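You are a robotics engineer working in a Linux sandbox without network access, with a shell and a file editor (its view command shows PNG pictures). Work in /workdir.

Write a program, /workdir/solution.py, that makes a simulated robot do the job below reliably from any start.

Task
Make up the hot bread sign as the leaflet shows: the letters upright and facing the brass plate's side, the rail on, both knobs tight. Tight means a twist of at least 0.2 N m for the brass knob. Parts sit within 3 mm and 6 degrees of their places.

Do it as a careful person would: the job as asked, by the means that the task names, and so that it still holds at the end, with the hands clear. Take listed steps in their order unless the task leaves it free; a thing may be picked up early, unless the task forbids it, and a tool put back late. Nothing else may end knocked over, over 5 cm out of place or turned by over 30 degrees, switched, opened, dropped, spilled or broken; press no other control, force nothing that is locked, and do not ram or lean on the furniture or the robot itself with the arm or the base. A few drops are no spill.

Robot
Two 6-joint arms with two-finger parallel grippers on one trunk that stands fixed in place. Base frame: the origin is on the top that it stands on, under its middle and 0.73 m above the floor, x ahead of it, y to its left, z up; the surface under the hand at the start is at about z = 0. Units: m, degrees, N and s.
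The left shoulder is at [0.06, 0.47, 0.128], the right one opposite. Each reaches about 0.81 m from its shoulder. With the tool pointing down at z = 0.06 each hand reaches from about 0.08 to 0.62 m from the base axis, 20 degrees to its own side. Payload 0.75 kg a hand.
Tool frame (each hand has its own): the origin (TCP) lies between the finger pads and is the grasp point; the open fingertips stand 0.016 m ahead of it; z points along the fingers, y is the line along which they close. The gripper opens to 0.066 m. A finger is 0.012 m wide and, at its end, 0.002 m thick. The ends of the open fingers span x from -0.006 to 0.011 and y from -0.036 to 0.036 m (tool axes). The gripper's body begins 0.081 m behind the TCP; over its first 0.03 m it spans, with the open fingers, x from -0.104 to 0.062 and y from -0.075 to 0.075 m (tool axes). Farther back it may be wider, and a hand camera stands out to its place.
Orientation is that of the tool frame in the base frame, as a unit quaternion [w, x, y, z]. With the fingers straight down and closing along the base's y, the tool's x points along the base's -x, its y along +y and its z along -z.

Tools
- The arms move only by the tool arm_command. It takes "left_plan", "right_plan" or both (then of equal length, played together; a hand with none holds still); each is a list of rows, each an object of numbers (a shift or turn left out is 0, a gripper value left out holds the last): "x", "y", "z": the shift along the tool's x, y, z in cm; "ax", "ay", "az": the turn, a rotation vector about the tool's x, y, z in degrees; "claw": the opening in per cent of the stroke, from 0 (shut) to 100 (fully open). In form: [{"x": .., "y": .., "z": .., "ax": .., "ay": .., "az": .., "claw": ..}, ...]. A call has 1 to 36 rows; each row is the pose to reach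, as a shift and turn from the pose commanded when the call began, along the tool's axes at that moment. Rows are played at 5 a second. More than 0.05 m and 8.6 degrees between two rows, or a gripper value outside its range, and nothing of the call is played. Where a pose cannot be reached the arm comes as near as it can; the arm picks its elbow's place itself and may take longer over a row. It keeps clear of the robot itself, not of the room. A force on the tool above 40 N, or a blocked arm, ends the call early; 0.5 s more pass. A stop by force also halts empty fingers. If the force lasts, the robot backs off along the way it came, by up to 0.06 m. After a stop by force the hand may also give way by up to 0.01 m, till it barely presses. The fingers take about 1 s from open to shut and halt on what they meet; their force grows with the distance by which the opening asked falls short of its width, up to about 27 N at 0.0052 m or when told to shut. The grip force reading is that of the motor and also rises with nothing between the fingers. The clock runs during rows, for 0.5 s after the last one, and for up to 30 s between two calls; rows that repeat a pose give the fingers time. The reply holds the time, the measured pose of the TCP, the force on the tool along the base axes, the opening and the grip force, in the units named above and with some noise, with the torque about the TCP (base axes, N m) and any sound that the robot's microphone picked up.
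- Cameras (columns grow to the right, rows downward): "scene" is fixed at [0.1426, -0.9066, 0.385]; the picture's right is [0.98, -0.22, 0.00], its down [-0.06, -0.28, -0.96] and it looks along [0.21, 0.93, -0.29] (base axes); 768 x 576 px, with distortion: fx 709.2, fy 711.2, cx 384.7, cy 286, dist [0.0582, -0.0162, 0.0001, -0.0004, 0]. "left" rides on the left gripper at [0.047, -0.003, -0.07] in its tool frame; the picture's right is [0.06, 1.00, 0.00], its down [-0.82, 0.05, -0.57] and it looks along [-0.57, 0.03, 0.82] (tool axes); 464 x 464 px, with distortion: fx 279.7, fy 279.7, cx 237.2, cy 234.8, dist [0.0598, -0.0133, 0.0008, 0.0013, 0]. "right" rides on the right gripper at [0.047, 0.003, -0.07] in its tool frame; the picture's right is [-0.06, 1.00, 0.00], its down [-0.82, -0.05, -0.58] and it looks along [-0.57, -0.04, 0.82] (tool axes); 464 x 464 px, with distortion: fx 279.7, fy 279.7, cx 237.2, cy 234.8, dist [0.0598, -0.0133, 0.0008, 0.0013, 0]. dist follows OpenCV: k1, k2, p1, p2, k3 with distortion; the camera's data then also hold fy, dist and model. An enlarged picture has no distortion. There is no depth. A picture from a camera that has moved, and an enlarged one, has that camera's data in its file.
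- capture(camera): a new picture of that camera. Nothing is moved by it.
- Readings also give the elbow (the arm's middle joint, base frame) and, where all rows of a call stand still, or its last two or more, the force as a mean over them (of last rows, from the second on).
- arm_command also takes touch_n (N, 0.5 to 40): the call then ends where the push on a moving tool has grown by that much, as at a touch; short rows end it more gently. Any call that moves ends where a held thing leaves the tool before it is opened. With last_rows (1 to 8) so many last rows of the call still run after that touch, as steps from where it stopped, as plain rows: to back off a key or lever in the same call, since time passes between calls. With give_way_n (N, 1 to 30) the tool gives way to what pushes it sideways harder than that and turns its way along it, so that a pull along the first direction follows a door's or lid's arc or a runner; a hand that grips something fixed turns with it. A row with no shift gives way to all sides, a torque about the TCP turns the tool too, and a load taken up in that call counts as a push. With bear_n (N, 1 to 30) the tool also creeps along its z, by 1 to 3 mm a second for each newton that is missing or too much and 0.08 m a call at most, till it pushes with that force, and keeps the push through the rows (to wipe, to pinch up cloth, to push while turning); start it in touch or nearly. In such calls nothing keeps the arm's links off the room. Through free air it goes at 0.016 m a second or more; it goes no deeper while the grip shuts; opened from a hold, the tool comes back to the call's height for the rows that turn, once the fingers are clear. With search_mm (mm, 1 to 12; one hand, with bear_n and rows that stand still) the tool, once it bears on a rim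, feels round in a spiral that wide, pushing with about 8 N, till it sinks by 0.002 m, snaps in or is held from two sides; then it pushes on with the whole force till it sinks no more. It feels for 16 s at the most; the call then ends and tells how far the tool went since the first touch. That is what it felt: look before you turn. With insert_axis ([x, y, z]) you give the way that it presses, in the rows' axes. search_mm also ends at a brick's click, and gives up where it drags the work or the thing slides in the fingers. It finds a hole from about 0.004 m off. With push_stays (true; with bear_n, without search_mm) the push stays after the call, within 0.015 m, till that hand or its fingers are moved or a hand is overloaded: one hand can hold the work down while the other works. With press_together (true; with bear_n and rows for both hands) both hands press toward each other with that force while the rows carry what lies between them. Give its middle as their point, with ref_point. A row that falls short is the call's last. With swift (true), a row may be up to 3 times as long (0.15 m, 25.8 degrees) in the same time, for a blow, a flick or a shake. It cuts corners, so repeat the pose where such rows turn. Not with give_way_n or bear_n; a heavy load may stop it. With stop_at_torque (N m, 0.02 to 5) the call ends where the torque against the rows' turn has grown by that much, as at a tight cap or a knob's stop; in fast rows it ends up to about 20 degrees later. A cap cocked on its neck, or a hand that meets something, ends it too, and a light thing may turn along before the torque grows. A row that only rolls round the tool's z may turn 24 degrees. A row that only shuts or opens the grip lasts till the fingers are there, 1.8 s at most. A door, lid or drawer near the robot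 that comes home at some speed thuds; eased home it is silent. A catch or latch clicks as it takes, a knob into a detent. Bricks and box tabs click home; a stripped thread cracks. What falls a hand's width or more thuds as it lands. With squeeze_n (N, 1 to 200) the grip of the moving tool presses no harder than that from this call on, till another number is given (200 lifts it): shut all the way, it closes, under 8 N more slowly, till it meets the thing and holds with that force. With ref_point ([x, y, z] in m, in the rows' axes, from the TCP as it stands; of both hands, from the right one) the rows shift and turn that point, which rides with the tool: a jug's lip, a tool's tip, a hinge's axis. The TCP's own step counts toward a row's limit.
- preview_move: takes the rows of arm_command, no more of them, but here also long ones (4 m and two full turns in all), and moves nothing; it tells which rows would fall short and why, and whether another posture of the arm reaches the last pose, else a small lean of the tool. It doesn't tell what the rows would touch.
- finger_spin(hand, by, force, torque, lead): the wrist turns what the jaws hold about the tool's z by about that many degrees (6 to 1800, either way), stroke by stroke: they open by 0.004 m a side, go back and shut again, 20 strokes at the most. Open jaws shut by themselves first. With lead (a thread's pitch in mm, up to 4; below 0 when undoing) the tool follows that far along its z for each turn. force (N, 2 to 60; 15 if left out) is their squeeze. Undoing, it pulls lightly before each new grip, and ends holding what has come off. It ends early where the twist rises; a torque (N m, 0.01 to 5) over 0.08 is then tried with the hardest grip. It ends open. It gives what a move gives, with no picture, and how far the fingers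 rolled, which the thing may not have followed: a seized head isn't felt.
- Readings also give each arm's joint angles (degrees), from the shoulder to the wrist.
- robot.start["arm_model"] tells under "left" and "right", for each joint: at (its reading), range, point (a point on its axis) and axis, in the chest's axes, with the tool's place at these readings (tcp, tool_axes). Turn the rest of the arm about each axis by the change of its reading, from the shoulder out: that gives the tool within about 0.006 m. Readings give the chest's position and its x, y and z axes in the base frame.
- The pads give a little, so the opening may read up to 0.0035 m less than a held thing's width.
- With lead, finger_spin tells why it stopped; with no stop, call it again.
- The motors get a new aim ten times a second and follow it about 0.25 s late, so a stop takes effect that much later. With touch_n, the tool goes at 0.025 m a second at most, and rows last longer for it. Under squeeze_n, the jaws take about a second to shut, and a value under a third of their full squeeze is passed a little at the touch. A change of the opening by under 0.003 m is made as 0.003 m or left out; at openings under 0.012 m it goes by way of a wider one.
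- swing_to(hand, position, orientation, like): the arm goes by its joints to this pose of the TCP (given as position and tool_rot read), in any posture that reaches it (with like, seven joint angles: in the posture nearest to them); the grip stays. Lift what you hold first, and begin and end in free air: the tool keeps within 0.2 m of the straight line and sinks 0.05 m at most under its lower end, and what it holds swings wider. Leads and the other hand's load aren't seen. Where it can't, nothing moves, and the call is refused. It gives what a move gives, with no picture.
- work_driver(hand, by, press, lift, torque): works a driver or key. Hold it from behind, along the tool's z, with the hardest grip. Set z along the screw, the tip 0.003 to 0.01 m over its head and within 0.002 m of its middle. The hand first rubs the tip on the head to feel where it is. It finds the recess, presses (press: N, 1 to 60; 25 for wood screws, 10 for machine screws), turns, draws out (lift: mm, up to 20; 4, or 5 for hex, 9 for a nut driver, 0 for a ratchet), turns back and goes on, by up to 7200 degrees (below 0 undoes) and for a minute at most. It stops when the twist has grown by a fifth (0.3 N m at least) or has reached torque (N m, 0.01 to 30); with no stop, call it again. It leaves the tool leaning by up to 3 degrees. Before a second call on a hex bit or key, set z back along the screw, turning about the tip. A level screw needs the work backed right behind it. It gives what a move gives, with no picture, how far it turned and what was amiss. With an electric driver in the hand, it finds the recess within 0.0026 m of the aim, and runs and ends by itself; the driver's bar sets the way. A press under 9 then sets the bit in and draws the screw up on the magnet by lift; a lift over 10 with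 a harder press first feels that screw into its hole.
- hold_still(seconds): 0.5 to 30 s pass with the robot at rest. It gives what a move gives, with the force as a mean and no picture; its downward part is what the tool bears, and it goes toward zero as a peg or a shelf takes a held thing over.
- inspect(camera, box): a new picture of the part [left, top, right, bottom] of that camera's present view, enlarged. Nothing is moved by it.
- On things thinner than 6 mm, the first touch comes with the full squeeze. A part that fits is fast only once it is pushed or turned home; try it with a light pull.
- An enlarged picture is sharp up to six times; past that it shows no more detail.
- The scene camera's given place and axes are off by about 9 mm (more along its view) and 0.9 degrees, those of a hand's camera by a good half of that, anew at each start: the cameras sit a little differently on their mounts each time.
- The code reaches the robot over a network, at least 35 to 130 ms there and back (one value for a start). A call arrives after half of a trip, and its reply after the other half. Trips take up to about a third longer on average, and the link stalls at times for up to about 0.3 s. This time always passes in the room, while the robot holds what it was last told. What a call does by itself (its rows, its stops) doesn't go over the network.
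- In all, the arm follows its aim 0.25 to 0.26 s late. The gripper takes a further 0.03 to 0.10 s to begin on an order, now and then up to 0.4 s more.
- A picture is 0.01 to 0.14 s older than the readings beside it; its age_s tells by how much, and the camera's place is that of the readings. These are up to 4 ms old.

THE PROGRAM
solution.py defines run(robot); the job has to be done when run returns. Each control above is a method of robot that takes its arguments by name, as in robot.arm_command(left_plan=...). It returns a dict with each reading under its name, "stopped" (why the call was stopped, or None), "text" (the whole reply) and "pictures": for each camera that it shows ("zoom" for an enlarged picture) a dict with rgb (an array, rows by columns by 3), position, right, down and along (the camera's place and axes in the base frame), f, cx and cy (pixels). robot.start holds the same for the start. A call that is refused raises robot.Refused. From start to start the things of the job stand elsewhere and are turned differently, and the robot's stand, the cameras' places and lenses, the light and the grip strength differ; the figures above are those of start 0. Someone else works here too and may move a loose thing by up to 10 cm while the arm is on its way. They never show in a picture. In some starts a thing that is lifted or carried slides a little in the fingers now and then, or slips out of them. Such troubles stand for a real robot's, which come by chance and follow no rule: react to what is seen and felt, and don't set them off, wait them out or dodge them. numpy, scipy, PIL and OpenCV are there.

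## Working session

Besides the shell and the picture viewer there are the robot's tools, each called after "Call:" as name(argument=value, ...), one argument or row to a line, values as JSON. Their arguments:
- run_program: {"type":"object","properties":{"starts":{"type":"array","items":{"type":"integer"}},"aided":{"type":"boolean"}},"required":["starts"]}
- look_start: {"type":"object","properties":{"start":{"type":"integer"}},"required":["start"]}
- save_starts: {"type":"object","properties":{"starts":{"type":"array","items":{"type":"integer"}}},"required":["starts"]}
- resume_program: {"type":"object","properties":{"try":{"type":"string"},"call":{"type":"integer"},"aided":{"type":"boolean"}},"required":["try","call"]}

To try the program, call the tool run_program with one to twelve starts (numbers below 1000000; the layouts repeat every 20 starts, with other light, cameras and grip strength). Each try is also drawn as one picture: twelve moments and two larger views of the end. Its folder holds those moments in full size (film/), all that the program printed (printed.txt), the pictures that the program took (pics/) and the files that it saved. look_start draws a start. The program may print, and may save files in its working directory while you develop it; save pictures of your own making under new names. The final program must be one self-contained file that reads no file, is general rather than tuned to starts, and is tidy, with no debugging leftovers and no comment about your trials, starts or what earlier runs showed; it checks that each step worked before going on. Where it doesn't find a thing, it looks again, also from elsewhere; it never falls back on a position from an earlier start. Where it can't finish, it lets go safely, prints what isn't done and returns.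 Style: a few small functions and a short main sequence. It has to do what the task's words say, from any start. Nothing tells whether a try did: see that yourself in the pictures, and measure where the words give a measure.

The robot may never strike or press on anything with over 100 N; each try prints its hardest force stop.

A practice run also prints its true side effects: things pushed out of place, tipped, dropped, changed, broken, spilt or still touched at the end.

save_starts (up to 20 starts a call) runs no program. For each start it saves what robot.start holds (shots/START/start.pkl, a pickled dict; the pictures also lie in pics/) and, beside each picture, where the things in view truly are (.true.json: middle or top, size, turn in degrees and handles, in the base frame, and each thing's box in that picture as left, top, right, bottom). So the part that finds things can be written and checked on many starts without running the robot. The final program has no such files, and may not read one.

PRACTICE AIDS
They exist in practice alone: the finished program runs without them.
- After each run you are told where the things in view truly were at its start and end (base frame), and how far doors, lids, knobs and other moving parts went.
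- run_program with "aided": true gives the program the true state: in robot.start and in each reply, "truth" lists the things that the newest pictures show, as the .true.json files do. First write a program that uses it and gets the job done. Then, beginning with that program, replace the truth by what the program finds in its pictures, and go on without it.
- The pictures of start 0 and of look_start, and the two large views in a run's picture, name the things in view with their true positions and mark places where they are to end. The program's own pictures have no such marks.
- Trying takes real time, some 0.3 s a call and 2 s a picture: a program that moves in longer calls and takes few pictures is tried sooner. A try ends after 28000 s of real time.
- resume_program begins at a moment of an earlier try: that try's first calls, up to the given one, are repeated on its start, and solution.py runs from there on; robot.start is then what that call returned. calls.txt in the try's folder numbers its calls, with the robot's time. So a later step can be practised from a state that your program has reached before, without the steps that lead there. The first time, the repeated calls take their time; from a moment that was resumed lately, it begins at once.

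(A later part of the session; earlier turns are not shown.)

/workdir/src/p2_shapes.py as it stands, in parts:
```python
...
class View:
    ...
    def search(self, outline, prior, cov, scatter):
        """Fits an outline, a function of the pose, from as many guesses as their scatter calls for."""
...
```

View /workdir/runs/039_start232/film.png

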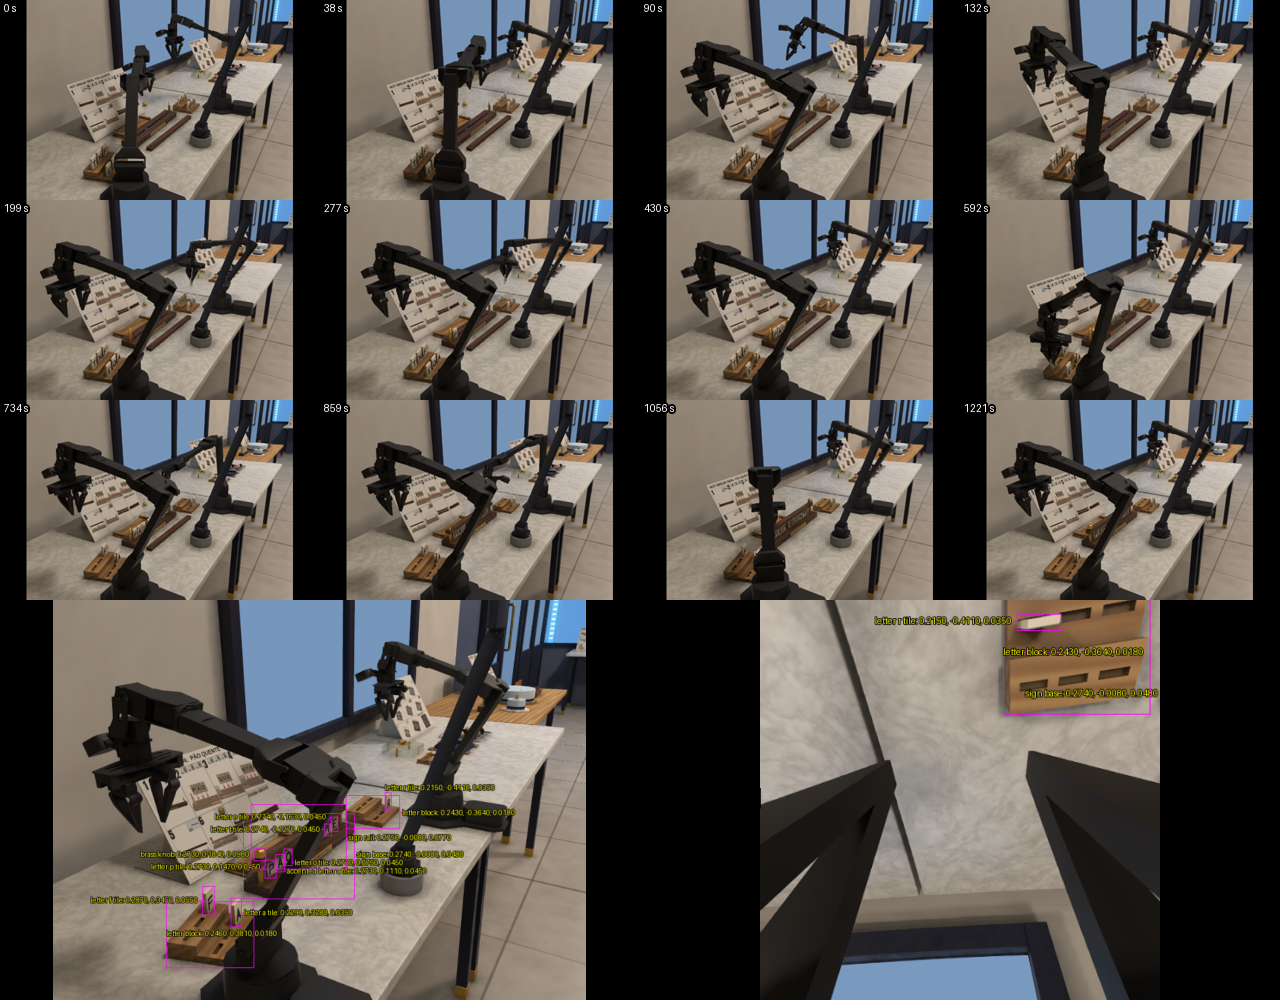

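```bash
cd /workdir && cat mont.py; for s in 232 222 238; do echo $s; ls runs/039_start$s/film | tail -3; ls runs/039_start$s/pics | grep png | sort -n | tail -22 | tr '\n' ' '; echo; done; python mont.py 3 0.7 runs/039_start232/film/1[01]* runs/039_start222/film/1[01]* runs/039_start238/film/1[01]*
```

```text
import sys,cv2,numpy as np
def mont(files,out,cols,scale=1.0,label=True):
    ims=[cv2.imread(f) if isinstance(f,str) else f for f in files]
    h=max(i.shape[0] for i in ims); w=max(i.shape[1] for i in ims)
    rows=(len(ims)+cols-1)//cols
    M=np.zeros((rows*h,cols*w,3),np.uint8)
    for k,i in enumerate(ims):
        r,c=divmod(k,cols); M[r*h:r*h+i.shape[0],c*w:c*w+i.shape[1]]=i
        if label and isinstance(files[k],str): cv2.putText(M,files[k].split('/')[-1][:-4],(c*w+4,r*h+int(14/scale)),0,0.45/scale,(0,255,255),1+(scale<0.7))
    if scale!=1: M=cv2.resize(M,None,fx=scale,fy=scale,interpolation=cv2.INTER_AREA if scale<1 else cv2.INTER_CUBIC)
    cv2.imwrite(out,M)
if __name__=='__main__':
    mont(sys.argv[3:],'/workdir/pics/m.png',int(sys.argv[1]),float(sys.argv[2]))
232
09_859s.png
10_1056s.png
11_1221s.png
820_right.png 827_right.png 837_right.png 843_left.png 845_left.png 849_left.png 854_left.png 855_left.png 857_left.png 865_left.png 869_left.png 871_left.png 876_left.png 898_left.png 918_left.png 941_left.png 962_left.png 982_left.png 1005_left.png 1028_left.png 1036_left.png 1047_left.png 
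222
09_838s.png
10_980s.png
11_1089s.png
717_right.png 742_right.png 750_right.png 756_left.png 758_left.png 763_left.png 768_left.png 769_left.png 771_left.png 778_left.png 782_left.png 784_left.png 788_left.png 812_left.png 836_left.png 857_left.png 879_left.png 900_left.png 925_left.png 947_left.png 958_left.png 967_left.png 
238
09_912s.png
10_1126s.png
11_1294s.png
877_left.png 884_left.png 886_left.png 891_left.png 895_left.png 897_left.png 903_left.png 908_left.png 909_left.png 912_left.png 918_left.png 922_left.png 924_left.png 929_left.png 954_left.png 974_left.png 999_left.png 1019_left.png 1039_left.png 1063_left.png 1088_left.png 1097_left.png 
```

View /workdir/pics/m.png

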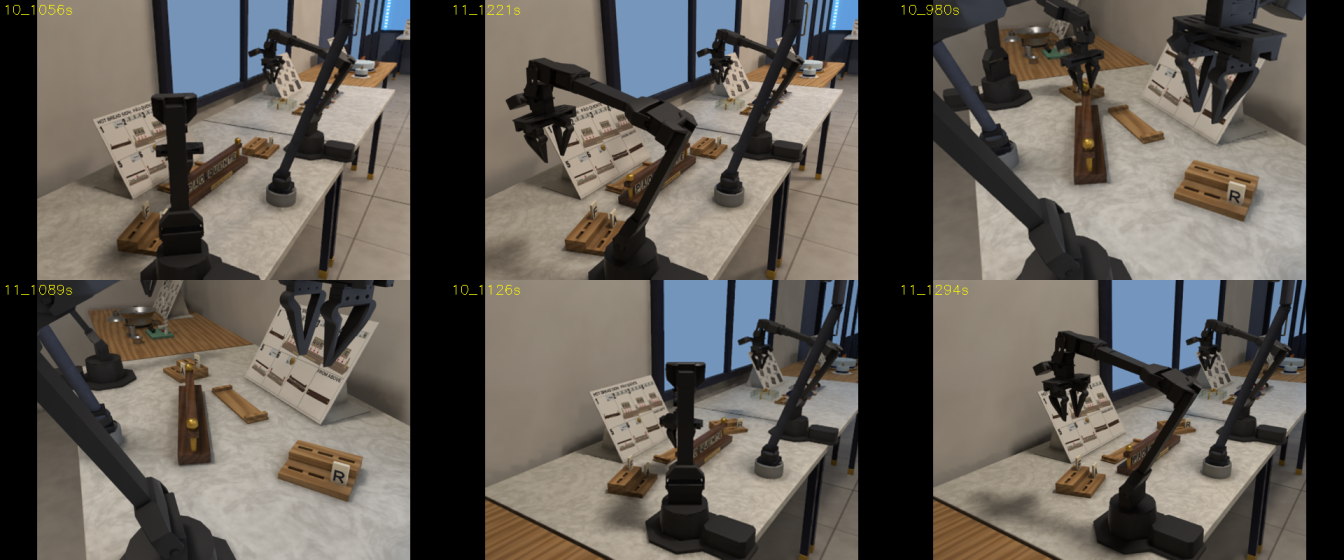

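```bash
cd /workdir && cat src/p3_arm.py | sed -n 1,260p; cat src/log.py src/dev.py
```

```text
# ---------------------------------------------------------------- arms

STROKE = 0.066
STIFFNESS = np.array([43, 265, 227, 78, 37, 10.4])
PLAY = spread(1, 0.25)


class Arm:
    """One arm: where its tool truly is, and which aims take it to a wanted pose."""

    def __init__(self, side, belief):
        self.side, self.belief = side, belief
        self.offset, self.flex = Unknown(np.zeros(6)), Unknown(np.zeros(6))
        self.stand, self.play, self.mount, self.grip = (Unknown(np.eye(4)) for _ in range(4))
        belief.loosen(self.stand, carried(pose(shoulder(side)), spread(2, 0.3)))
        belief.loosen(self.offset, np.diag(rad([1.3, 1.0, 1.3, 2.5, 2.5, 3.5]) ** 2))
        belief.loosen(self.flex, np.diag(rad([0.01, 0.08, 0.2, 0.5, 0.5, 0.01]) ** 2))
        belief.loosen(self.play, PLAY)
        belief.loosen(self.mount, spread((3.5, 3.5, 7), 0.4))
        self.q = self.width = self.torque = self.aim = self.goal = self.lens = self.load = None
        self.knows_fingers = False
        self.drive, self.trim, self.push = np.zeros(6), np.zeros((2, 6)), np.zeros(3)

    def pose(self, q=None):
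        q = self.q if q is None else q
        bent = q + self.offset.value + self.flex.value * gravity(q)
        return self.stand.value @ forward(self.side, bent) @ self.play.value

    def tip(self):
        """The pose of the part that the hand holds or is about to take; without one, that of the tool."""
        return self.pose() @ self.grip.value

    def joints(self, T):
        """The readings at which the tip truly has this pose."""
        tool = inv(self.stand.value) @ T @ inv(self.play.value @ self.grip.value)
        q = inverse(self.side, tool, STRETCH) - self.offset.value
        return q - self.flex.value * gravity(q)

    def read(self, reply):
        w, x, y, z = reply[self.side + "_tool_rot"]
        q = inverse(self.side, pose(reply[self.side + "_position"], Rotation.from_quat([x, y, z, w]).as_matrix()))
        if self.q is not None:
            self.belief.fade(self.play, np.exp(-norm(q - self.q)), PLAY)
        self.q, self.width = q, reply[self.side + "_width"]
        self.torque = -forward(self.side, q)[:3, 2] @ reply[self.side + "_wrist_torque"]

    def lead(self, q):
        """How far the aim has to lie beyond q to make up for sag and for friction."""
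        load = gravity(q)
        sag = rad([0, 0.17, 0.45, 0, 0, 0]) + rad([0, 0.195, 0, 0.5, 0.8, 0]) * load
        friction = rad([0.13, 0.58, 0.4, 0.14, 0.18, 0.22]) + rad([0, 0.1, 0, 0, 0, 0]) * np.abs(load)
        return friction * self.drive - sag + (self.trim * np.clip([self.drive, -self.drive], 0, 1)).sum(0)

    def aims(self, path, push=(0, 0, 0)):
        """Poses to command so that the joints follow this path while the fingertips come to push so hard (N)."""
        tips = [apply(forward(self.side, self.q + d), (0, 0, 0.04)) for d in np.eye(7, 6) * 1e-5]
        give = (np.array(tips[:6]) - tips[6]) / 1e-5 / STIFFNESS[:, None]
        self.drive, self.goal, out = np.zeros(6), self.q, []
        for q, force in zip(path, np.linspace(self.push, push, len(path) + 1)[1:]):
            self.drive, self.goal, self.push = (self.drive + (q - self.goal) / rad(0.08)).clip(-1, 1), q, force
            out.append(forward(self.side, q + self.lead(q) + give @ force))
        return out

    def learn(self):
        """Corrects the lead by what the last move through free air fell short."""
        short = (self.goal - self.q).clip(-0.01, 0.01)
        self.trim += 0.15 * short * np.array([self.drive > 0.9, self.drive < -0.9])

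    def way(self, T):
        """How far the tool has to go to bring the tip to T, with turns counted in."""
        D = inv(self.pose()) @ T @ inv(self.grip.value)
        return max(norm(D[:3, 3]), 0.2 * norm(rotvec(D)))

    def miss(self, T):
        """How many mm the part is off the pose T just beyond the fingertips, along the axes of T."""
        point = apply(inv(self.grip.value), (0, 0, 0.03))
        return (apply(inv(T) @ self.tip(), point) - point) / MM


def as_row(D, r=None):
    r = rotvec(D) if r is None else r
    return dict(zip(("x", "y", "z", "ax", "ay", "az"), map(float, [*D[:3, 3] * 100, *deg(r)])))


def row_length(D):
    """A move as a multiple of the longest row allowed."""
    only_rolls = np.allclose(D[:3, 2:], np.eye(4)[:3, 2:], atol=1e-9)
    return max(norm(D[:3, 3]) / 0.049, norm(rotvec(D)) / rad(23 if only_rolls else 8.4))


def subdivided(steps):
    """Puts rows in between so that no hand's row is too long; each step holds one pose for each hand."""
    out = []
    for before, after in zip(steps, steps[1:]):
        count = int(max(row_length(inv(A) @ B) for A, B in zip(before, after))) + 1
        out += [[between(A, B, (k + 1) / count) for A, B in zip(before, after)] for k in range(count)]
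    return out


class Rig:
    """Both arms and the calls that move them."""

    def __init__(self, robot, belief):
        self.robot = robot
        self.arms = [Arm(side, belief) for side in SIDE]
        self.call(lambda: robot.start)
        self.anchor(self.arms, 0.55)

    def call(self, control, **arguments):
        try:
            reply = control(**arguments)
        except self.robot.Refused as refusal:
            raise Trouble(f"a call was refused: {refusal}") from None
        for arm in self.arms:
            arm.read(reply)
        return reply

    def anchor(self, arms, stretch=STRETCH):
        """Commands the present poses outright, elbow up: rows count from the commanded pose and their errors add up."""
        for arm in arms:
            q = inverse(arm.side, forward(arm.side, arm.q), stretch)
            arm.aim = arm.aims([q])[0]
            x, y, z, w = Rotation.from_matrix(arm.aim[:3, :3]).as_quat().tolist()
            a, s = deg(q).tolist(), -SIDE[arm.side]
            with suppress(Trouble):
                self.call(self.robot.swing_to, hand=arm.side, position=arm.aim[:3, 3].tolist(),
                          orientation=[w, x, y, z], like=[s * a[0], a[1], 0, a[2] + 90, s * a[3], a[4], s * a[5]])

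    def follow(self, paths, opening=None, push=None, **options):
        """Plays one joint path for each arm given. With push, even a nil one, the hands may be in touch."""
        count = max(map(len, paths.values()))
        aims = [[arm.aim] + arm.aims(path + path[-1:] * (count - len(path)), (0, 0, 0) if push is None else push)
                for arm, path in paths.items()]
        rows = subdivided(list(zip(*aims)))
        claw = {} if opening is None else {"claw": float(100 * opening / STROKE)}
        for k in range(0, len(rows), 36):
            for i, arm in enumerate(paths):
                options[arm.side + "_plan"] = [as_row(inv(arm.aim) @ row[i]) | claw for row in rows[k:k + 36]]
                arm.aim = rows[k:k + 36][-1][i]
            stopped = self.call(self.robot.arm_command, **options)["stopped"]
            if stopped:
                break
        if stopped or any(np.abs(arm.goal - arm.q).max() > rad(6) for arm in paths):
            self.anchor(paths)
            raise Trouble(f"the arm fell short: {stopped}")
        for arm in paths if push is None else ():
            arm.learn()

    def glide(self, goals, step, **options):
        count = int(max(arm.way(T) for arm, T in goals.items()) / (step * MM)) + 1
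        self.follow({arm: [arm.joints(between(arm.tip(), T, (k + 1) / count)) for k in range(count)]
                     for arm, T in goals.items()}, **options)

    def move(self, arms, T, step=20, **options):
        """Takes the tip of each arm straight to T, in rows of so many mm."""
        self.glide(dict.fromkeys(arms, T), step, **options)

    def trace(self, arms, poses, **options):
        self.follow({arm: [arm.joints(T) for T in poses] for arm in arms}, **options)

    def lift(self, arms, by, step=20, **options):
        self.glide({arm: by @ arm.tip() for arm in arms}, step, **options)

    def back(self, arms, mm, T=None, **options):
        """Draws each hand back along its fingers, from where it is or from where its tip would be at T."""
        self.glide({arm: pose(-mm * MM * arm.pose()[:3, 2]) @ (arm.tip() if T is None else T) for arm in arms},
                   15, **options)

    def sweep(self, arm, T, **options):
        """Takes the tip to T by turning every joint about evenly, without a dip on the way."""
        end = arm.joints(T)
        count = int(norm((end - arm.q) * (1.5, 1.3, 1, 1, 1, 1)) / rad(7)) + 2
        path = np.array([forward(arm.side, q) for q in np.linspace(arm.q, end, count)])
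        path[:, 2, 3] = np.linspace(path[0, 2, 3], path[-1, 2, 3], count)
        self.follow({arm: [inverse(arm.side, P) for P in path[1:]]}, **options)
        self.anchor([arm])

    def clears_body(self, arm, T):
        """Asks whether the tool may go in to T, with a little to spare, without meeting the robot itself."""
        T = between(pose(T[:3, 3]), pose(shoulder(arm.side)), 0.03) @ shift(z=-5) @ pose(r=T[:3, :3])
        before, there = (arm.joints(T @ shift(z=z) @ arm.grip.value) for z in (-150, 0))
        rows, last = [], np.zeros(3)
        for q in (*np.linspace(arm.q, before, 5), there):
            D = inv(arm.aim) @ forward(arm.side, q)
            last = min(rotvec(D), rotvec(D) * (1 - 2 * np.pi / (norm(rotvec(D)) + 1e-9)), key=lambda r: norm(r - last))
            rows.append(as_row(D, last))
        return "fall short" not in self.robot.preview_move(**{arm.side + "_plan": rows})["text"]

    def settle(self, arms, T, within, tries=5):
        """Moves until each tip is within so many mm of T."""
        for _ in range(tries):
            off = [arm for arm in arms if norm(arm.miss(T) / within) > 1 or arm.way(T) > 0.005]
            if off:
                self.move(off, T, step=8)
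            if any(norm(arm.miss(T)) > 10 for arm in off):
                raise Trouble("something is in the way")

    def stay(self, arms, push=(0, 0, 0), **options):
        self.follow({arm: [arm.q] * 4 for arm in arms}, push=push, **options)

    def roll(self, arm, degrees):
        """Rolls the wrist alone."""
        rows = [{"az": float(a)} for a in np.linspace(0, degrees, int(abs(degrees) / 23.5) + 2)[1:]]
        arm.aim = arm.aim @ turn(z=degrees)
        stopped = self.call(self.robot.arm_command, **{arm.side + "_plan": rows})["stopped"]
        if stopped:
            self.anchor([arm])
            raise Trouble(f"the wrist was stopped: {stopped}")
import pickle, time as _time
class Logged:
    def __init__(s, robot):
        s.r = robot; s.start = robot.start; s.Refused = robot.Refused; s.n = 0
        s.f = open('log.pkl', 'wb'); s.put('start', {}, robot.start)
    def put(s, name, kw, r):
        q = dict(r); q['pictures'] = {c: {k: (v if k != 'rgb' else cv2.imencode('.png', v)[1]) for k, v in p.items()} for c, p in r.get('pictures', {}).items()}
        pickle.dump((s.n, name, kw, q), s.f); s.f.flush()
    def note(s, name, **kw):
        pickle.dump((s.n, name, kw, {}), s.f); s.f.flush()
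    def __getattr__(s, name):
        def call(**kw):
            s.n += 1
            r = getattr(s.r, name)(**kw)
            s.put(name, kw, r)
            return r
        return call


# DEV ----------------------------------------------------------------
import os, sys, warnings; warnings.filterwarnings("ignore", "Gimbal")
np.set_printoptions(precision=2, suppress=True, linewidth=200)
DEV = dict(robot=None, k=0, out='.', f=None, fits=[], reply=None)
def say(*a):
    if DEV['f'] is None: DEV['f'] = open(DEV['out'] + '/dev.txt', 'w')
    print(DEV['robot'].n, ' '.join(' '.join(map(str, a)).split()).replace('[ ', '['), file=DEV['f'], flush=True)
def fmt(T): return f"{(T[:3, 3] * 1000).round(1)} {Rotation.from_matrix(T[:3, :3]).as_euler('xyz', True).round(1)}"
def force(arm): return DEV['reply'][arm.side + '_force']
def overlay(view, T, E, k=2):
    if not hasattr(view, 'img'):
        view.img = cv2.resize((255 * (view.rgb[:, :, ::-1] / 255).clip(0, 1) ** 0.7).astype(np.uint8), None, fx=k, fy=k, interpolation=cv2.INTER_CUBIC)
        cs = cv2.findContours(cv2.resize(view.clear, None, fx=k, fy=k), cv2.RETR_LIST, cv2.CHAIN_APPROX_SIMPLE)[0]
        cv2.drawContours(view.img, cs, -1, (255, 128, 0), 1)
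    px = view.project(T, E[:, :3]); ok = view.shows(px)
    if ok.sum() > 1:
        h, n, w = view.match(T, E[ok], 2); good = (w > .3) & (norm(h - px[ok], axis=1) < 1.2)
        for (u, v), g in zip((px[ok] + 0.5) * k - 0.5, good): cv2.circle(view.img, (int(round(u)), int(round(v))), 1, (0, 255, 0) if g else (0, 0, 255), -1)
    cv2.imwrite(f"{DEV['out']}/f{getattr(view, 'n', DEV['robot'].n):03d}.jpg", view.img, [1, 80])
_measure = World.measure
def measure(self, view, model, outline, scatter=None):
    t = _time.time(); prior = model(); fit, accept = _measure(self, view, model, outline, scatter)
    DEV['fits'].append(f"{fit.share:.2f}/{fit.count}")
    def acc(*a):
        if DEV.get('quiet'): return accept(*a)
        DEV['fits'].append('d' + fmt(inv(prior) @ twist(fit.x) @ prior)); accept(); overlay(view, model(), outline(model()))
    return fit, acc
World.measure = measure
_sees = World.sees
def sees(self, view, thing, *a, **k):
    DEV['fits'] = []; r = _sees(self, view, thing, *a, **k)
    if not r: T = inv(view.camera()) @ thing.pose(); overlay(view, T, self.outline(thing, T))
    say(view.arm.side[0], 'sees' if r else 'MISSES', thing.name, *DEV['fits'], '->', fmt(thing.place.value))
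    return r
World.sees = sees
_call = Rig.call
def call(self, control, **k):
    r = DEV['reply'] = _call(self, control, **k)
    extra = {a: b for a, b in r.items() if not a.startswith(('left_', 'right_', 'chest', 'left joints', 'right joints')) and a not in ('t', 'text', 'pictures', 'truth', 'arm_model') and b is not None}
    if extra: say('REPLY', extra)
    return r
Rig.call = call
def _trouble(self, *a): Exception.__init__(self, *a); say('TROUBLE', *a)
Trouble.__init__ = _trouble
def calib(arm): say('calib', arm.side, deg(arm.offset.value), deg(arm.flex.value), fmt(arm.mount.value), 'play', fmt(arm.play.value))
_follow = Rig.follow
def follow(self, *a, **k):
    try: _follow(self, *a, **k)
    except Trouble as e:
        if not (hasattr(type(DEV['robot']), 'replay') and str(e).endswith('None')): raise
Rig.follow = follow
_squared = squared_up
def squared_up(view, face, size):
    im = _squared(view, face, size); DEV['k'] += 1
    cv2.imwrite(f"{DEV['out']}/p{DEV['robot'].n:03d}_{DEV['k']:02d}_{size[0]}.png", im[..., ::-1].astype(np.uint8)); return im
_lay = lay
def lay(*a):
    f = _lay(*a); DEV.setdefault('laid', []).append((sum((x.share - .5) * x.count for x in f), [f'{x.share:.2f}/{x.count}' for x in f])); return f
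_recognise = recognise
def recognise(world, thing, place, views, **k):
    DEV['laid'] = []; DEV['quiet'] = True; r = _recognise(world, thing, place, views, **k); DEV['quiet'] = False
    if r and len(views) > 1:
        for v in views: T = inv(v.camera()) @ thing.pose(); overlay(v, T, world.outline(thing, T))
    say('recognise', thing.name, len(views), r, *max(DEV['laid'])[1], fmt(thing.pose() if thing.known() else place[0])); return r
_look = World.look
def look(self, *a):
    v = _look(self, *a); v.n = DEV['robot'].n; return v
World.look = look
_route = route
def route(world, part):
    t = _time.process_time(); r = _route(world, part)
    if r: say('ROUTE', part.name, getattr(part, 'letter', ''), 'from', fmt(part.pose()), 'stops', r[2], 'to', fmt(r[1]), {k: fmt(g) for k, g in r[0].items()}, round(_time.process_time() - t, 1))
    return r
_meeting = meeting
def meeting(world, part):
    t = _time.process_time(); r = _meeting(world, part)
    if r: say('MEET', part.name, fmt(part.pose()), {k: (fmt(g), deg(inverse(k, r[2] @ g)).round()) for k, g in (r[0] | r[1]).items()}, fmt(r[2]), round(_time.process_time() - t, 1))
    return r
_slide = slide
def slide(world, part):
    r = _slide(world, part)
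    if r: say('SLIDE', part.name, fmt(part.pose()), {k: fmt(g) for k, g in r[0].items()}, fmt(r[1]))
    return r
_way_out = way_out
def way_out(world, part):
    r = _way_out(world, part)
    if r: say('PLUCK', part.name, fmt(part.pose()), {k: fmt(part.pose() @ g) for k, g in r[0].items()})
    return r
_stroke = stroke
def stroke(rig, arm):
    DEV['tw'] = []; r = _stroke(rig, arm); say('twists', any(t > TIGHT for t in r), DEV.pop('tw'), arm.width); return r
_move = Rig.move
def move(self, arms, T, step=20, **k):
    _move(self, arms, T, step, **k)
    if 'push' in k: say('PUSH', [(arm.miss(T), force(arm)) for arm in arms])
Rig.move = move
_settle = Rig.settle
def settle(self, arms, T, within, **k):
    n = DEV['robot'].n; _settle(self, arms, T, within, **k); say('settle', DEV['robot'].n - n, [arm.miss(T) for arm in arms])
Rig.settle = settle
_roll = Rig.roll
def roll(self, arm, d):
    _roll(self, arm, d); DEV.setdefault('tw', []).append(round(arm.torque * 100))
Rig.roll = roll
_let_go = let_go
def let_go(world, arms, *a, **k):
    say('let go at', fmt(inv(world.base.pose()) @ arms[0].tip()) if world.base.known() else '', [(arm.width, force(arm)) for arm in arms], DEV.pop('tw', '')); _let_go(world, arms, *a, **k)
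_read_rack = read_rack
def read_rack(world, rack):
    _read_rack(world, rack); say('LETTERS', [t.letter for t in world.tiles if t.holder is rack])
    if rack is world.racks[1]:
        for t in world.things[1:9]: say('FOUND', t.name, fmt(t.pose()) if t.known() else None)
_run = run
def run(robot):
    DEV['robot'] = robot if hasattr(type(robot), 'replay') else Logged(robot)
    t = _time.time(); c = _time.process_time()
    try: _run(DEV['robot'])
    finally: say('END real', round(_time.time() - t), 'cpu', round(_time.process_time() - c))
_seen_from = seen_from
def seen_from(world, thing, side):
    r = _seen_from(world, thing, side); say('SIDE', thing.name, side, r, DEV['fits'][-1:]); return r
```

```bash
cd /workdir && ls runs/038_start201; tail -30 runs/038_start201/dev.txt | cut -c1-260; tail -5 runs/039_start222/calls.txt | cut -c1-300
```

```text
calls.txt
dev.txt
f007.jpg
f012.jpg
f015.jpg
f021.jpg
f025.jpg
f028.jpg
f031.jpg
f036.jpg
f039.jpg
f042.jpg
f047.jpg
f052.jpg
f057.jpg
f060.jpg
f063.jpg
f068.jpg
f073.jpg
f076.jpg
f087.jpg
f090.jpg
f095.jpg
f099.jpg
f1006.jpg
f1012.jpg
f1024.jpg
f105.jpg
f114.jpg
f116.jpg
f121.jpg
f126.jpg
f128.jpg
f133.jpg
f135.jpg
f141.jpg
f143.jpg
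f149.jpg
f154.jpg
f155.jpg
f158.jpg
f168.jpg
f174.jpg
f176.jpg
f181.jpg
f186.jpg
f188.jpg
f192.jpg
f194.jpg
f200.jpg
f202.jpg
f207.jpg
f212.jpg
f213.jpg
f215.jpg
f224.jpg
f229.jpg
f231.jpg
f236.jpg
f241.jpg
f243.jpg
f247.jpg
f249.jpg
f255.jpg
f257.jpg
f262.jpg
f267.jpg
f268.jpg
f271.jpg
f282.jpg
f285.jpg
f287.jpg
f292.jpg
f297.jpg
f298.jpg
f300.jpg
f313.jpg
f318.jpg
f320.jpg
f325.jpg
f330.jpg
f331.jpg
f334.jpg
f344.jpg
f347.jpg
f349.jpg
f354.jpg
f359.jpg
f360.jpg
f362.jpg
f375.jpg
f380.jpg
f382.jpg
f387.jpg
f392.jpg
f393.jpg
f395.jpg
f408.jpg
f413.jpg
f415.jpg
f420.jpg
f425.jpg
f426.jpg
f429.jpg
f440.jpg
f445.jpg
f447.jpg
f452.jpg
f457.jpg
f459.jpg
f463.jpg
f465.jpg
f471.jpg
f473.jpg
f479.jpg
f484.jpg
f485.jpg
f488.jpg
f501.jpg
f506.jpg
f509.jpg
f511.jpg
f512.jpg
f519.jpg
f520.jpg
f522.jpg
f523.jpg
f524.jpg
f525.jpg
f527.jpg
f528.jpg
f536.jpg
f537.jpg
f539.jpg
f540.jpg
f546.jpg
f547.jpg
f549.jpg
f550.jpg
f558.jpg
f559.jpg
f566.jpg
f568.jpg
f573.jpg
f578.jpg
f579.jpg
f581.jpg
f591.jpg
f595.jpg
f597.jpg
f601.jpg
f625.jpg
f646.jpg
f668.jpg
f688.jpg
f710.jpg
f730.jpg
f752.jpg
f760.jpg
f770.jpg
f792.jpg
f794.jpg
f798.jpg
f803.jpg
f805.jpg
f810.jpg
f814.jpg
f816.jpg
f820.jpg
f825.jpg
f826.jpg
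f828.jpg
f836.jpg
f840.jpg
f842.jpg
f846.jpg
f870.jpg
f890.jpg
f910.jpg
f930.jpg
f952.jpg
f974.jpg
f995.jpg
film
film.png
log.pkl.part00
log.pkl.part01
p016_01_170.png
p022_02_170.png
p096_03_100.png
p100_04_38.png
p100_05_38.png
p100_06_38.png
p100_07_38.png
p100_08_38.png
p100_09_38.png
p106_10_38.png
p106_11_38.png
p106_12_38.png
p106_13_38.png
p106_14_38.png
p106_15_38.png
pics
printed.txt
solution.py
866 twists False [-3, -1, 7, 3, 11, 9, 8, 6, 9, 10, -2, 5, 0, 2] 0.0248
870 l sees knob 0.94/78 d[-0.1 -0.1 -0.2] [-0.1 -0.2 0. ] -> [-192. -0. 90.6] [-0.1 -0.1 21.2]
870 settle 0 [array([0.02, 0.42, 0.7 ])]
886 twists False [7, -1, 0, 2, 11, 9, 12, 13, 4, 8, 9, -1, 1, -3] 0.0244
890 l sees knob 0.96/78 d[0. 0.3 -0.2] [-0.1 -0.2 -0. ] -> [-192. 0. 89.7] [-0.1 -0.1 21.2]
890 settle 0 [array([-0. , 0.5 , 0.27])]
906 twists False [-5, 3, 12, 0, 4, 8, 3, 11, 3, 7, 9, -2, -1, -1] 0.0244
910 l sees knob 0.94/78 d[-0.1 0.1 0. ] [-0.1 -0.1 -0. ] -> [-192. -0. 88.8] [-0. -0.1 21.2]
910 settle 0 [array([0.43, 0.17, 0.37])]
926 twists False [-3, 1, -1, 6, -1, 9, -2, -1, 0, 5, 11, 2, 6, 1] 0.0248
930 l sees knob 0.95/78 d[-0.1 -0.2 -0.2] [-0.1 -0.1 0. ] -> [-192. -0. 87.9] [-0. -0.1 21.7]
932 settle 2 [array([0.52, 0.26, -0.25])]
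948 twists False [1, -2, 10, 2, -4, 8, -3, 10, 9, 1, 2, -1, 3, 4] 0.0248
952 l sees knob 0.96/78 d[0.1 -0.1 -0.1] [-0.1 -0.1 0. ] -> [-192. -0. 87.] [-0. -0. 21.3]
954 settle 2 [array([-0.19, -0.27, 0.76])]
970 twists False [0, -1, 1, 2, 11, -3, 10, 3, 11, 2, 8, -3, 0, 4] 0.0244
974 l sees knob 0.98/78 d[-0.2 0.2 -0.2] [0. -0.1 -0. ] -> [-192. 0. 86.1] [0. -0.1 21.5]
975 settle 1 [array([-0.02, -0.05, -0.09])]
991 twists False [-2, 8, -1, 5, 3, 1, 15, -2, 9, -2, 6, 11, 10, 5] 0.0244
995 l sees knob 0.96/78 d[-0.5 -0.2 0.1] [-0.1 -0.1 0. ] -> [-192. -0. 85.3] [-0. -0.1 20.4]
999 settle 4 [array([0.89, 0.02, -0.39])]
1004 twists True [20, 32, 55] 0.0244
1006 l sees knob 0.88/78 d[0. -0.2 0. ] [-0. -0.1 0. ] -> [-192. -0. 85.2] [-0. -0. -15.2]
1006 settle 0 [array([0.34, -0.31, -0.31])]
1010 twists False [15, 20] 0.0216
1012 l sees knob 0.90/78 d[-1.7 0.5 0.4] [-0. -0.1 -0.2] -> [-192. 0.1 85.2] [-0. -0. -58.1]
1016 settle 4 [array([-0.02, 0.2 , 0.91])]
1021 twists True [35, 38, 17] 0.0244
1024 l sees knob 0.77/76 0.79/76 d[-0.8 0.1 0.6] [0. 0. -0.] -> [-192. 0.1 84.8] [-0. -0. -58.1]
1031 END real 1713 cpu 63
911 1080.8 s arm_command
912 1082.6 s arm_command
913 1084.0 s arm_command
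914 1088.3 s arm_command
915 1089.1 s swing_to
```

```bash
cd /workdir && for d in runs/038_*; do echo -n "$d: "; grep "twists" $d/dev.txt | python3 -c "
import sys,re
out=[]
for l in sys.stdin:
    v=eval(re.search(r'\[.*\]',l).group(0))
    if max(v)>22: out.append(str(v[-3:]).replace(' ',''))
    elif out and out[-1]!='|': out.append('|')
print(' '.join(out))"; done
```

```text
runs/038_start201: [45,32,22] [35,20,42] | [20,32,55] | [35,38,17]
runs/038_start202: [19,27,10] [49,27,21] | [43,37,18] [37,12,28]
runs/038_start203: [52,38,23] [41,26,48] | [35,15,52] [39,25,43]
runs/038_start205: [33,32,16] [43,17,34] | [45,44,34]
runs/038_start206: [25,17,39] [29,21,36] | [31,46,45]
runs/038_start209: [21,42,42] [23,-3] [18,31] | [35,18,29] [37,15,37]
runs/038_start211: [30,24,26] [31,23,32] | [37,25,13] [34,14,23]
runs/038_start213: [29,42,56] | [34,55,48]
runs/038_start215: [21,27,17] [43,27,30] | [39,23,6] | [42,34,34]
runs/038_start217: [33,19,6] [36,19,28] | [31,32,27]
runs/038_start218: [19,29,33] [27,20] | [26,32,43]
runs/038_start219: [35,29,18] [29,20,30] | [24,14,37] [24,21,-6] [31,38,26]
```

```bash
cd /workdir && cat src/p4_world.py | sed -n 150,420p
```

```text
        return np.abs(profile[4:] + profile[:-4] - 2 * profile[2:-2])[13:-13].max() / 0.25


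class Knob(Part):
    name, shape, tint, patch = "knob", KNOB, (74, 7, 0.6), (24, 24, 14)
    rests, least_share = KNOB.lying(turn()), 0.72
    tumbles = KNOB.lying(*(turn(z=yaw) @ turn(x=roll) for roll, step in ((75, 45), (155, 90))
                           for yaw in range(0, 360, step)))
    seating_holds = holds_of(downward(0, 0, 18, yaw) @ shift(x=-3) for yaw in ANY_YAW)
    turning_holds = holds_of(downward(0, 0, 19.5, yaw) for yaw in ANY_YAW)
    holds = seating_holds + holds_of(downward(0, 0, 14, yaw, tilt) @ shift(z=-7)
                                     for tilt, step in ((25, 30), (-20, 15), (-36, 10)) for yaw in range(0, 360, step))
    handovers = list(product(pinches(14, [turn(x=roll) for roll in (-90, -150, 180)], (90, 270), 5),
                             pinches(14, [turn()], (0, 180), 5)))
    depth, leeway, looseness = 5.5, 2, spread((0.3, 0.2, 0.5), (0.7, 3, 0.3))

    def plucking_holds(self):
        return holds_of(pinches(13, [pose(r=self.pose()[:3, :3].T)], range(0, 360, 20), 7, (0, -20, 20, -36, 36)))


PUSHED, SLIPPED = spread((8, 8, 0), (0, 0, 3)), spread((3, 0.7, 5), (2, 9, 2))
ASKEW, LEANING = spread((0, 0, 15), 15), carried(shift(z=-24), spread((1, 0.5, 0.3), (8, 2, 1)))


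class World:
    """What is known about the things, and the looking that keeps it true."""

    def __init__(self, robot):
        self.belief = Belief()
        self.rig = Rig(robot, self.belief)
        self.base, self.rail, self.rest, self.leaflet = Base(), Rail(), Rest(), Leaflet()
        self.racks, self.knobs, self.tiles = [Rack(), Rack()], [Knob(), Knob()], [Tile() for _ in range(12)]
        self.things = [Thing(), self.base, self.rail, self.rest, self.leaflet, *self.racks, *self.knobs, *self.tiles]
        self.put(self.things[0], None, np.eye(4))
        for tile, (rack, seat) in zip(self.tiles, product(self.racks, RACK_SEATS)):
            self.put(tile, rack, shift(*seat))

    def poses(self, but=None):
        return {thing: thing.pose() for thing in self.things if thing.known() and thing is not but}

    def tiles_in(self, holder):
        return [tile for tile in self.tiles if tile.holder is holder]

    def hidden(self, point, eye, but=None):
        return any(thing.shape.hides(apply(inv(T), [point]), apply(inv(T), eye))
                   for thing, T in self.poses(but).items())

    def put(self, thing, holder, place, cov=None):
        """Notes a thing's place; without cov it counts as exact."""
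        self.belief.fix(thing.place)
        thing.holder, thing.place = holder, Unknown(place)
        if cov is not None:
            self.doubt(thing, cov)

    def lose(self, thing):
        thing.last_pose, thing.astray = thing.pose(), bool(thing.tumbles)
        thing.oriented &= thing is self.base or not thing.flips
        self.put(thing, None, None)

    def doubt(self, thing, cov):
        """Allows for a move along the holder's axes; in a hand, turns are about the grasp point."""
        place = thing.place.value
        frame = inv(place) if isinstance(thing.holder, Arm) else pose(thing.shape.middle, place[:3, :3].T)
        self.belief.loosen(thing.place, carried(frame, cov))

    def look(self, arm, box=None):
        """A new picture, or an enlarged part of one; its camera() gives the best guess of where it was taken."""
        if box:
            view = View(self.rig.robot.inspect(camera=arm.side, box=box)["pictures"]["zoom"])
        else:
            view = View(self.rig.robot.capture(camera=arm.side)["pictures"][arm.side])
        if arm.lens is None:
            arm.lens = inv(forward(arm.side, arm.q)) @ view.reading
        q = arm.q = inverse(arm.side, view.reading @ inv(arm.lens))
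        view.arm, view.camera = arm, lambda: arm.pose(q) @ arm.lens @ arm.mount.value
        if not arm.knows_fingers:
            fit, accept = self.measure(view, lambda: inv(arm.lens @ arm.mount.value), lambda T: finger_edges(arm.width))
            if fit.share > 0.8:
                accept()
                arm.knows_fingers = True
        if arm.load:
            arm.load.holder, arm.load.place = arm, arm.grip
        for hand in self.rig.arms:
            palm = [] if hand is arm else [np.multiply(corners, MM) for corners in PALM_PARTS]
            offers_part = hand.load and apply(inv(hand.pose()), view.camera()[:3, 3])[2] > 0.06
            for corners in [] if offers_part else [finger_corners(hand.width, s) for s in (-1, 1)] + palm:
                view.blank(view.clear, inv(view.camera()) @ hand.pose(), corners)
        return view

    def outline(self, thing, T):
        """The edge samples that a camera sees of a thing, in its frame: with its tiles, from afar with the rail too."""
        eye, out = inv(T)[:3, 3], []
        frames = {other: inv(thing.pose()) @ P for other, P in self.poses().items()}
        for part in [thing] + [p for p in self.tiles + [self.rail] * int(eye[2] > 0.25) if p.holder is thing]:
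            E = part.shape.edges.copy()
            E[:, :15] = (E[:, :15].reshape(-1, 3) @ frames[part][:3, :3].T).reshape(-1, 15)
            E[:, POINT] += frames[part][:3, 3]
            a, b = (((eye - E[:, POINT]) * E[:, face]).sum(1) > 0 for face in (FACE_A, FACE_B))
            out.append(E[a != b])
        E = np.vstack(out)
        for other, frame in frames.items():
            E = E[~other.shape.hides(apply(inv(frame), E[:, POINT]), apply(inv(frame), eye))]
        return E

    def measure(self, view, model, outline, scatter=None):
        """Fits the pose that model() foretells. Gives the fit and a function that takes it into the belief."""
        J, prior = self.belief.slope(model), model()
        cov = J @ self.belief.cov @ J.T + 1e-12 * np.eye(6)
        scatter = cov if scatter is None else carried(prior, scatter)
        fit = view.search(outline, prior, cov, scatter)
        return fit, lambda trust=1: self.belief.correct(model, J, twist(fit.x) @ prior, trust * fit.information)

    def fit(self, view, thing, scatter=None):
        return self.measure(view, lambda: inv(view.camera()) @ thing.pose(), lambda T: self.outline(thing, T), scatter)

    def sees(self, view, thing):
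        """Fits a thing in a fresh picture. Where it fits clearly better some way off, it has moved."""
        least = min(0.5, thing.least_share - 0.15)
        fit, accept = self.fit(view, thing)
        if fit.count and fit.share < 0.85:
            undo = self.belief.checkpoint()
            moves = {Arm: (thing, SLIPPED), Rack: (thing, LEANING)}
            self.doubt(*moves.get(type(thing.holder), (thing.root(), PUSHED)))
            wide, accept_wide = self.fit(view, thing)
            if merit(wide) > max(merit(fit), least) + 0.08 and evidence(wide) > evidence(fit) + 5:
                fit, accept = wide, accept_wide
            else:
                undo()
        if merit(fit) < least:
            return False
        accept()
        for tile in self.tiles_in(thing) if isinstance(thing, Rack) else ():
            self.sees(view, tile)
        return True
```

```bash
cd /workdir && cat src/p6_find.py; ls src
```

```text
# ---------------------------------------------------------------- finding things

CELL = 4
TABLE = np.stack(np.mgrid[-100:760:CELL, -900:900:CELL, :1], -1)[:, :, 0] * MM
LOOKOUTS = [(260, 60, 0), (260, 400, 0), (480, 380, 0), (480, 80, -15), (60, 230, -75), (330, 60, -90),
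            (380, 520, -75), (450, 250, -75), (200, 330, 60), (150, 0, -30), (430, 700, 30), (150, 720, 70)]


def patch_filter(length, width, yaw):
    """Weights that reward a patch of this size and fine its colour round about."""
    reach = int(np.hypot(length, width) / 2 / CELL) + 6
    x, y = np.mgrid[-reach:reach + 1, -reach:reach + 1] * CELL
    c, s = np.cos(rad(yaw)), np.sin(rad(yaw))
    outside = np.maximum(np.abs(c * x + s * y) - length / 2, np.abs(c * y - s * x) - width / 2)
    inner, ring = outside < 0, (outside > 6) & (outside < 18)
    return (inner / inner.sum() - 0.7 * ring / ring.sum()).astype(np.float32)


def sightings(world, view, thing):
    """The few places where a picture most clearly shows a patch of the thing's size and tint."""
    (length, width, height), (hue, hue_spread, saturation) = thing.patch, thing.tint
    hues, saturations = view.tints()
    likeness = np.exp(-0.5 * ((hues - hue) / hue_spread) ** 2 - 2 * np.log(saturations / saturation) ** 2)
    into_camera = inv(view.camera())
    for other, T in world.poses().items():
        if isinstance(other, (type(thing), Leaflet)) or other is world.base and not thing.astray:
            view.blank(likeness, into_camera @ T, other.shape.points)
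    pixels = view.project(into_camera @ shift(z=height), TABLE.reshape(-1, 3)).reshape(*TABLE.shape[:2], 2)
    top = cv2.remap((likeness - 0.15) * view.clear, pixels.astype(np.float32), None, cv2.INTER_LINEAR)
    yaws = np.linspace(0, 180, length // 7, endpoint=False)
    scores = np.array([cv2.filter2D(top, -1, patch_filter(length, width, yaw), borderType=cv2.BORDER_CONSTANT)
                       for yaw in yaws])
    best, side = scores.max(0), length // CELL // 2 * 2 + 1
    peaks = np.argwhere((best > 0.2) & (best == cv2.dilate(best, np.ones((min(side, 21),) * 2))))
    return [pose(TABLE[i, j]) @ turn(z=yaws[scores[:, i, j].argmax()])
            for i, j in sorted(peaks, key=lambda peak: -best[tuple(peak)])[:3]]


def lay(world, thing, T, views):
    """Puts a thing near T and fits it in each picture in turn: twice and warily, where it may lie anyhow."""
    world.put(thing, None, T, thing.slack(30, 10) + ASKEW * thing.astray)
    fits, scatter = [], spread((max(5, 30 * thing.shape.size[0]), 5, 5 if thing.astray else 0.01), (0.01, 0.01, 4))
    for view in views * (1 + thing.astray):
        fit, accept = world.fit(view, thing, None if fits else scatter)
        accept(0.02 if thing.astray else 1)
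        fits.append(fit)
    return fits[-len(views):]


def recognise(world, thing, stances, views, allowance=0.0):
    """Tries each way in which the thing may lie. The best one is kept if two or more pictures bear it out."""
    undo, others, trials = world.belief.checkpoint(), world.poses(), []
    for T in stances:
        fits = lay(world, thing, T, views)
        shares = [fit.share * (fit.count > 30) + allowance for fit in fits]
        whole = max(v.shows(v.project(inv(v.camera()) @ thing.pose(), thing.shape.points)).mean() for v in views) > 0.7
        good = min(shares) > thing.least_share - 0.1 and (len(views) == 1 or whole and max(shares) > thing.least_share)
        free = thing.astray or clearance(thing.shape, thing.pose(), others) > -0.006
        trials.append((sum(evidence(fit, 0.5) for fit in fits), good and free, T))
        undo()
        world.put(thing, None, None)
    _, good, T = max(trials, key=lambda trial: trial[0])
    if good and len(views) > 1:
        lay(world, thing, T, views)
    return good


def apart(eye, views, enough):
    return sum(excess(norm(eye - view.camera()[:3, 3]), enough, 0.12) for view in views)


def spot(world, view, thing):
    """Seeks a thing in a picture. It counts as found once a second one, best taken from broadside, agrees."""

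    def cost(eye):
        return apart(eye, [view], 0.18) + 10 * thing.shape.size[0] * abs(apply(inv(place), eye)[0])

    def lies_at(places, *views):
        return any(recognise(world, thing, thing.stances(T), views) for T in places)

    for place in sightings(world, view, thing) + [thing.last_pose] * thing.astray:
        if lies_at([place], view):
            second = gaze(world, apply(place, (0, 0, thing.patch[2] * MM)), ANY_YAW, cost=cost)
            if second and (lies_at([place], view, second) or lies_at(sightings(world, second, thing), second, view)):
                return


def find(world, things):
    """Looks over the table from one lookout after another until all of the things are found."""
    lookouts = [(thing.last_pose[:3, 3] * (1, 1, 0), ANY_YAW, None) for thing in things
                if not thing.known() and thing.last_pose is not None]
    for batch, arm in product((LOOKOUTS[:4], LOOKOUTS[4:]), world.rig.arms):
        s = SIDE[arm.side]
        lookouts += [((x * MM, s * y * MM, 0), [s * yaw + d for d in (-20, 0, 20)], [arm]) for x, y, yaw in batch]
    for lookout in lookouts:
        missing = [thing for thing in things if not thing.known()]
        view = gaze(world, *lookout) if missing else None
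        for thing in missing if view else ():
            spot(world, view, thing)


def calibrate(world, arm):
    """Looks at the base from three sides, which shows up the errors of the arm's readings."""
    s, seen = SIDE[arm.side], 0
    for offset, yaw, height in ((0.05, 0, 340), (0.1, -90, 280), (0.12, -165, 280)):
        view = gaze(world, world.base.centre() + (0, s * offset, 0), [s * yaw + d for d in (-15, 0, 15)], [arm], height)
        seen += bool(view and world.sees(view, world.base))
    if not seen:
        raise Trouble(f"the {arm.side} camera does not see the base")


def enlarged(world, view, point, width):
    """A new picture of so many mm round a point in the view."""
    into_camera, most = inv(view.camera()), min(view.clear.shape)
    half = min(most, width * MM * view.focal[0] / apply(into_camera, point)[2]) / 2
    centre = view.project(into_camera, [point])[0].clip(half, most - half)
    return world.look(view.arm, [int(value) for value in (*centre - half, *centre + half)])


def examine(world, part):
    """Looks closely from three sides at how a small part has come to lie."""
    centre, views = part.centre(), []
    for _ in range(3):
        view = gaze(world, centre, ANY_YAW, height=280, slants=(20, 30, 40), off_axis=28,
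                    cost=lambda eye: 3 * apart(eye, views, 0.3) + 5 * world.hidden(centre, eye, but=part))
        if view:
            world.sees(view, world.base)
            views.append(enlarged(world, view, centre, 170))
    long_axis = part.pose()[:3, 0 if abs(part.pose()[2, 2]) > 0.9 else 2]
    world.lose(part)
    stances = [pose((0, 0, max(0, centre[2] - apply(T, part.shape.middle)[2]))) @ T
               for T in part.stances(pose((*centre[:2], 0), (0, 0, np.arctan2(long_axis[1], long_axis[0]))))]
    if len(views) < 2 or not recognise(world, part, stances + [part.last_pose], views, allowance=0.08):
        raise Trouble(f"cannot tell how the {part.name} lies")
    part.astray = False


def close_up(world, thing, face, width):
    """An enlarged picture of a face, which looks toward its -y; None if it cannot be seen."""
    normal, middle = -face[:3, 1], apply(face, (0, -0.002, 0))

    def cost(eye):
        facing = normal @ (eye - middle) / norm(eye - middle)
        return np.inf if world.hidden(middle, eye) else 2 * excess(facing, 0.75, 0.35)

    yaws = [heading(face) + side + d for side in (90, 270) for d in (-40, -20, 0, 20, 40)]
    view = gaze(world, middle, yaws, height=280, slants=(30, 38, 46), off_axis=33, cost=cost)
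    return enlarged(world, view, middle, 1.2 * width) if view and world.sees(view, thing) else None


def squared_up(view, face, size):
    """A face as if seen from the front, at two pixels a mm."""
    z, x = np.mgrid[size[1]:-size[1]:-1, -size[0]:size[0]] * 0.5 * MM
    pixels = view.project(inv(view.camera()) @ face, np.c_[x.ravel(), np.zeros(x.size), z.ravel()])
    return view.colours(pixels.reshape(*x.shape, 2))


def orient(world, thing):
    """Settles which way round a thing lies. Where no face in sight has the mark, a hidden one has."""
    ratings = []
    for flip in thing.flips:
        view = close_up(world, thing, thing.pose() @ flip @ thing.face, thing.face_size[0])
        ratings.append(thing.marked(squared_up(view, thing.pose() @ flip @ thing.face, thing.face_size)) if view else 1)
    if max(ratings) < 1:
        raise Trouble(f"cannot tell which way round the {thing.name} lies")
    world.put(thing, None, thing.pose() @ thing.flips[np.argmax(ratings)], thing.slack(1, 0.3))
    thing.oriented = ratings.count(max(ratings)) == 1


def locate(world, things):
    """Finds those of the things whose places are not known, and which way round they lie."""
    find(world, things)
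    for thing in things:
        if not thing.known():
            raise Trouble(f"the {thing.name} is nowhere to be seen")
        if thing.astray:
            examine(world, thing)
        if not thing.oriented:
            orient(world, thing)


def seen_from(world, thing, side):
    """Whether a thing shows where it is thought to be, looked at across its length."""
    yaws = [heading(thing.pose()) + side + d for d in (-30, 0, 30)]
    view = gaze(world, thing.centre(), yaws, height=290, slants=(28, 36), off_axis=25)
    return view and world.sees(view, thing.root()) and world.fit(view, thing)[0].share > thing.least_share - 0.12


def review(world, thing, trusted):
    """Seeks a thing anew, unless its place is trusted and it is still seen there."""
    if thing.known() and not (trusted and any(seen_from(world, thing, side) for side in (90, 270, 45, 135))):
        world.lose(thing)
    locate(world, [thing.root()])


def letter_likeness(rgb, letter):
    """How well a picture of a tile's face agrees with a letter, up to 1."""
    ink = np.zeros((320, 224), np.uint8)
    cv2.polylines(ink, [np.reshape(line, (-1, 2)) * (8, -8) + (112, 188) for line in STROKES[letter]], False, 255, 34)
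    grey = cv2.GaussianBlur(rgb.mean(2), (0, 0), 0.8) + 1
    dark = 1 - grey / cv2.morphologyEx(grey, cv2.MORPH_CLOSE, np.ones((21, 21)))
    ink = cv2.resize(ink, None, fx=0.25, fy=0.25, interpolation=cv2.INTER_AREA)
    return cv2.matchTemplate(dark, ink.astype(np.float32), cv2.TM_CCOEFF_NORMED).max()


def read_letter(view, tile):
    rgb = squared_up(view, tile.pose() @ tile.face, tile.face_size)
    likeness, letter = max((letter_likeness(rgb, letter), letter) for letter in STROKES)
    return letter if likeness > 0.75 else None


def read_rack(world, rack):
    """Reads the tiles in a rack, from other sides too where one is unclear."""
    for aside in (0, 25, -25):
        unread = [tile for tile in world.tiles_in(rack) if not tile.letter]
        view = close_up(world, rack, rack.pose() @ shift(z=52) @ turn(z=aside), 150) if unread else None
        for tile in unread if view else ():
            tile.letter = read_letter(view, tile)
dev.py
e0.py
e1.py
e10.py
e11.py
e12.py
e13.py
e14.py
e15.py
e16.py
e17.py
e18.py
e19.py
e2.py
e20.py
e3.py
e4.py
e5.py
e6.py
e7.py
e8.py
e9.py
kin.py
log.py
mv0.py
p1_math.py
p2_shapes.py
p3_arm.py
p4_world.py
p5_plan.py
p6_find.py
p7_job.py
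seed.py
vis0.py
```

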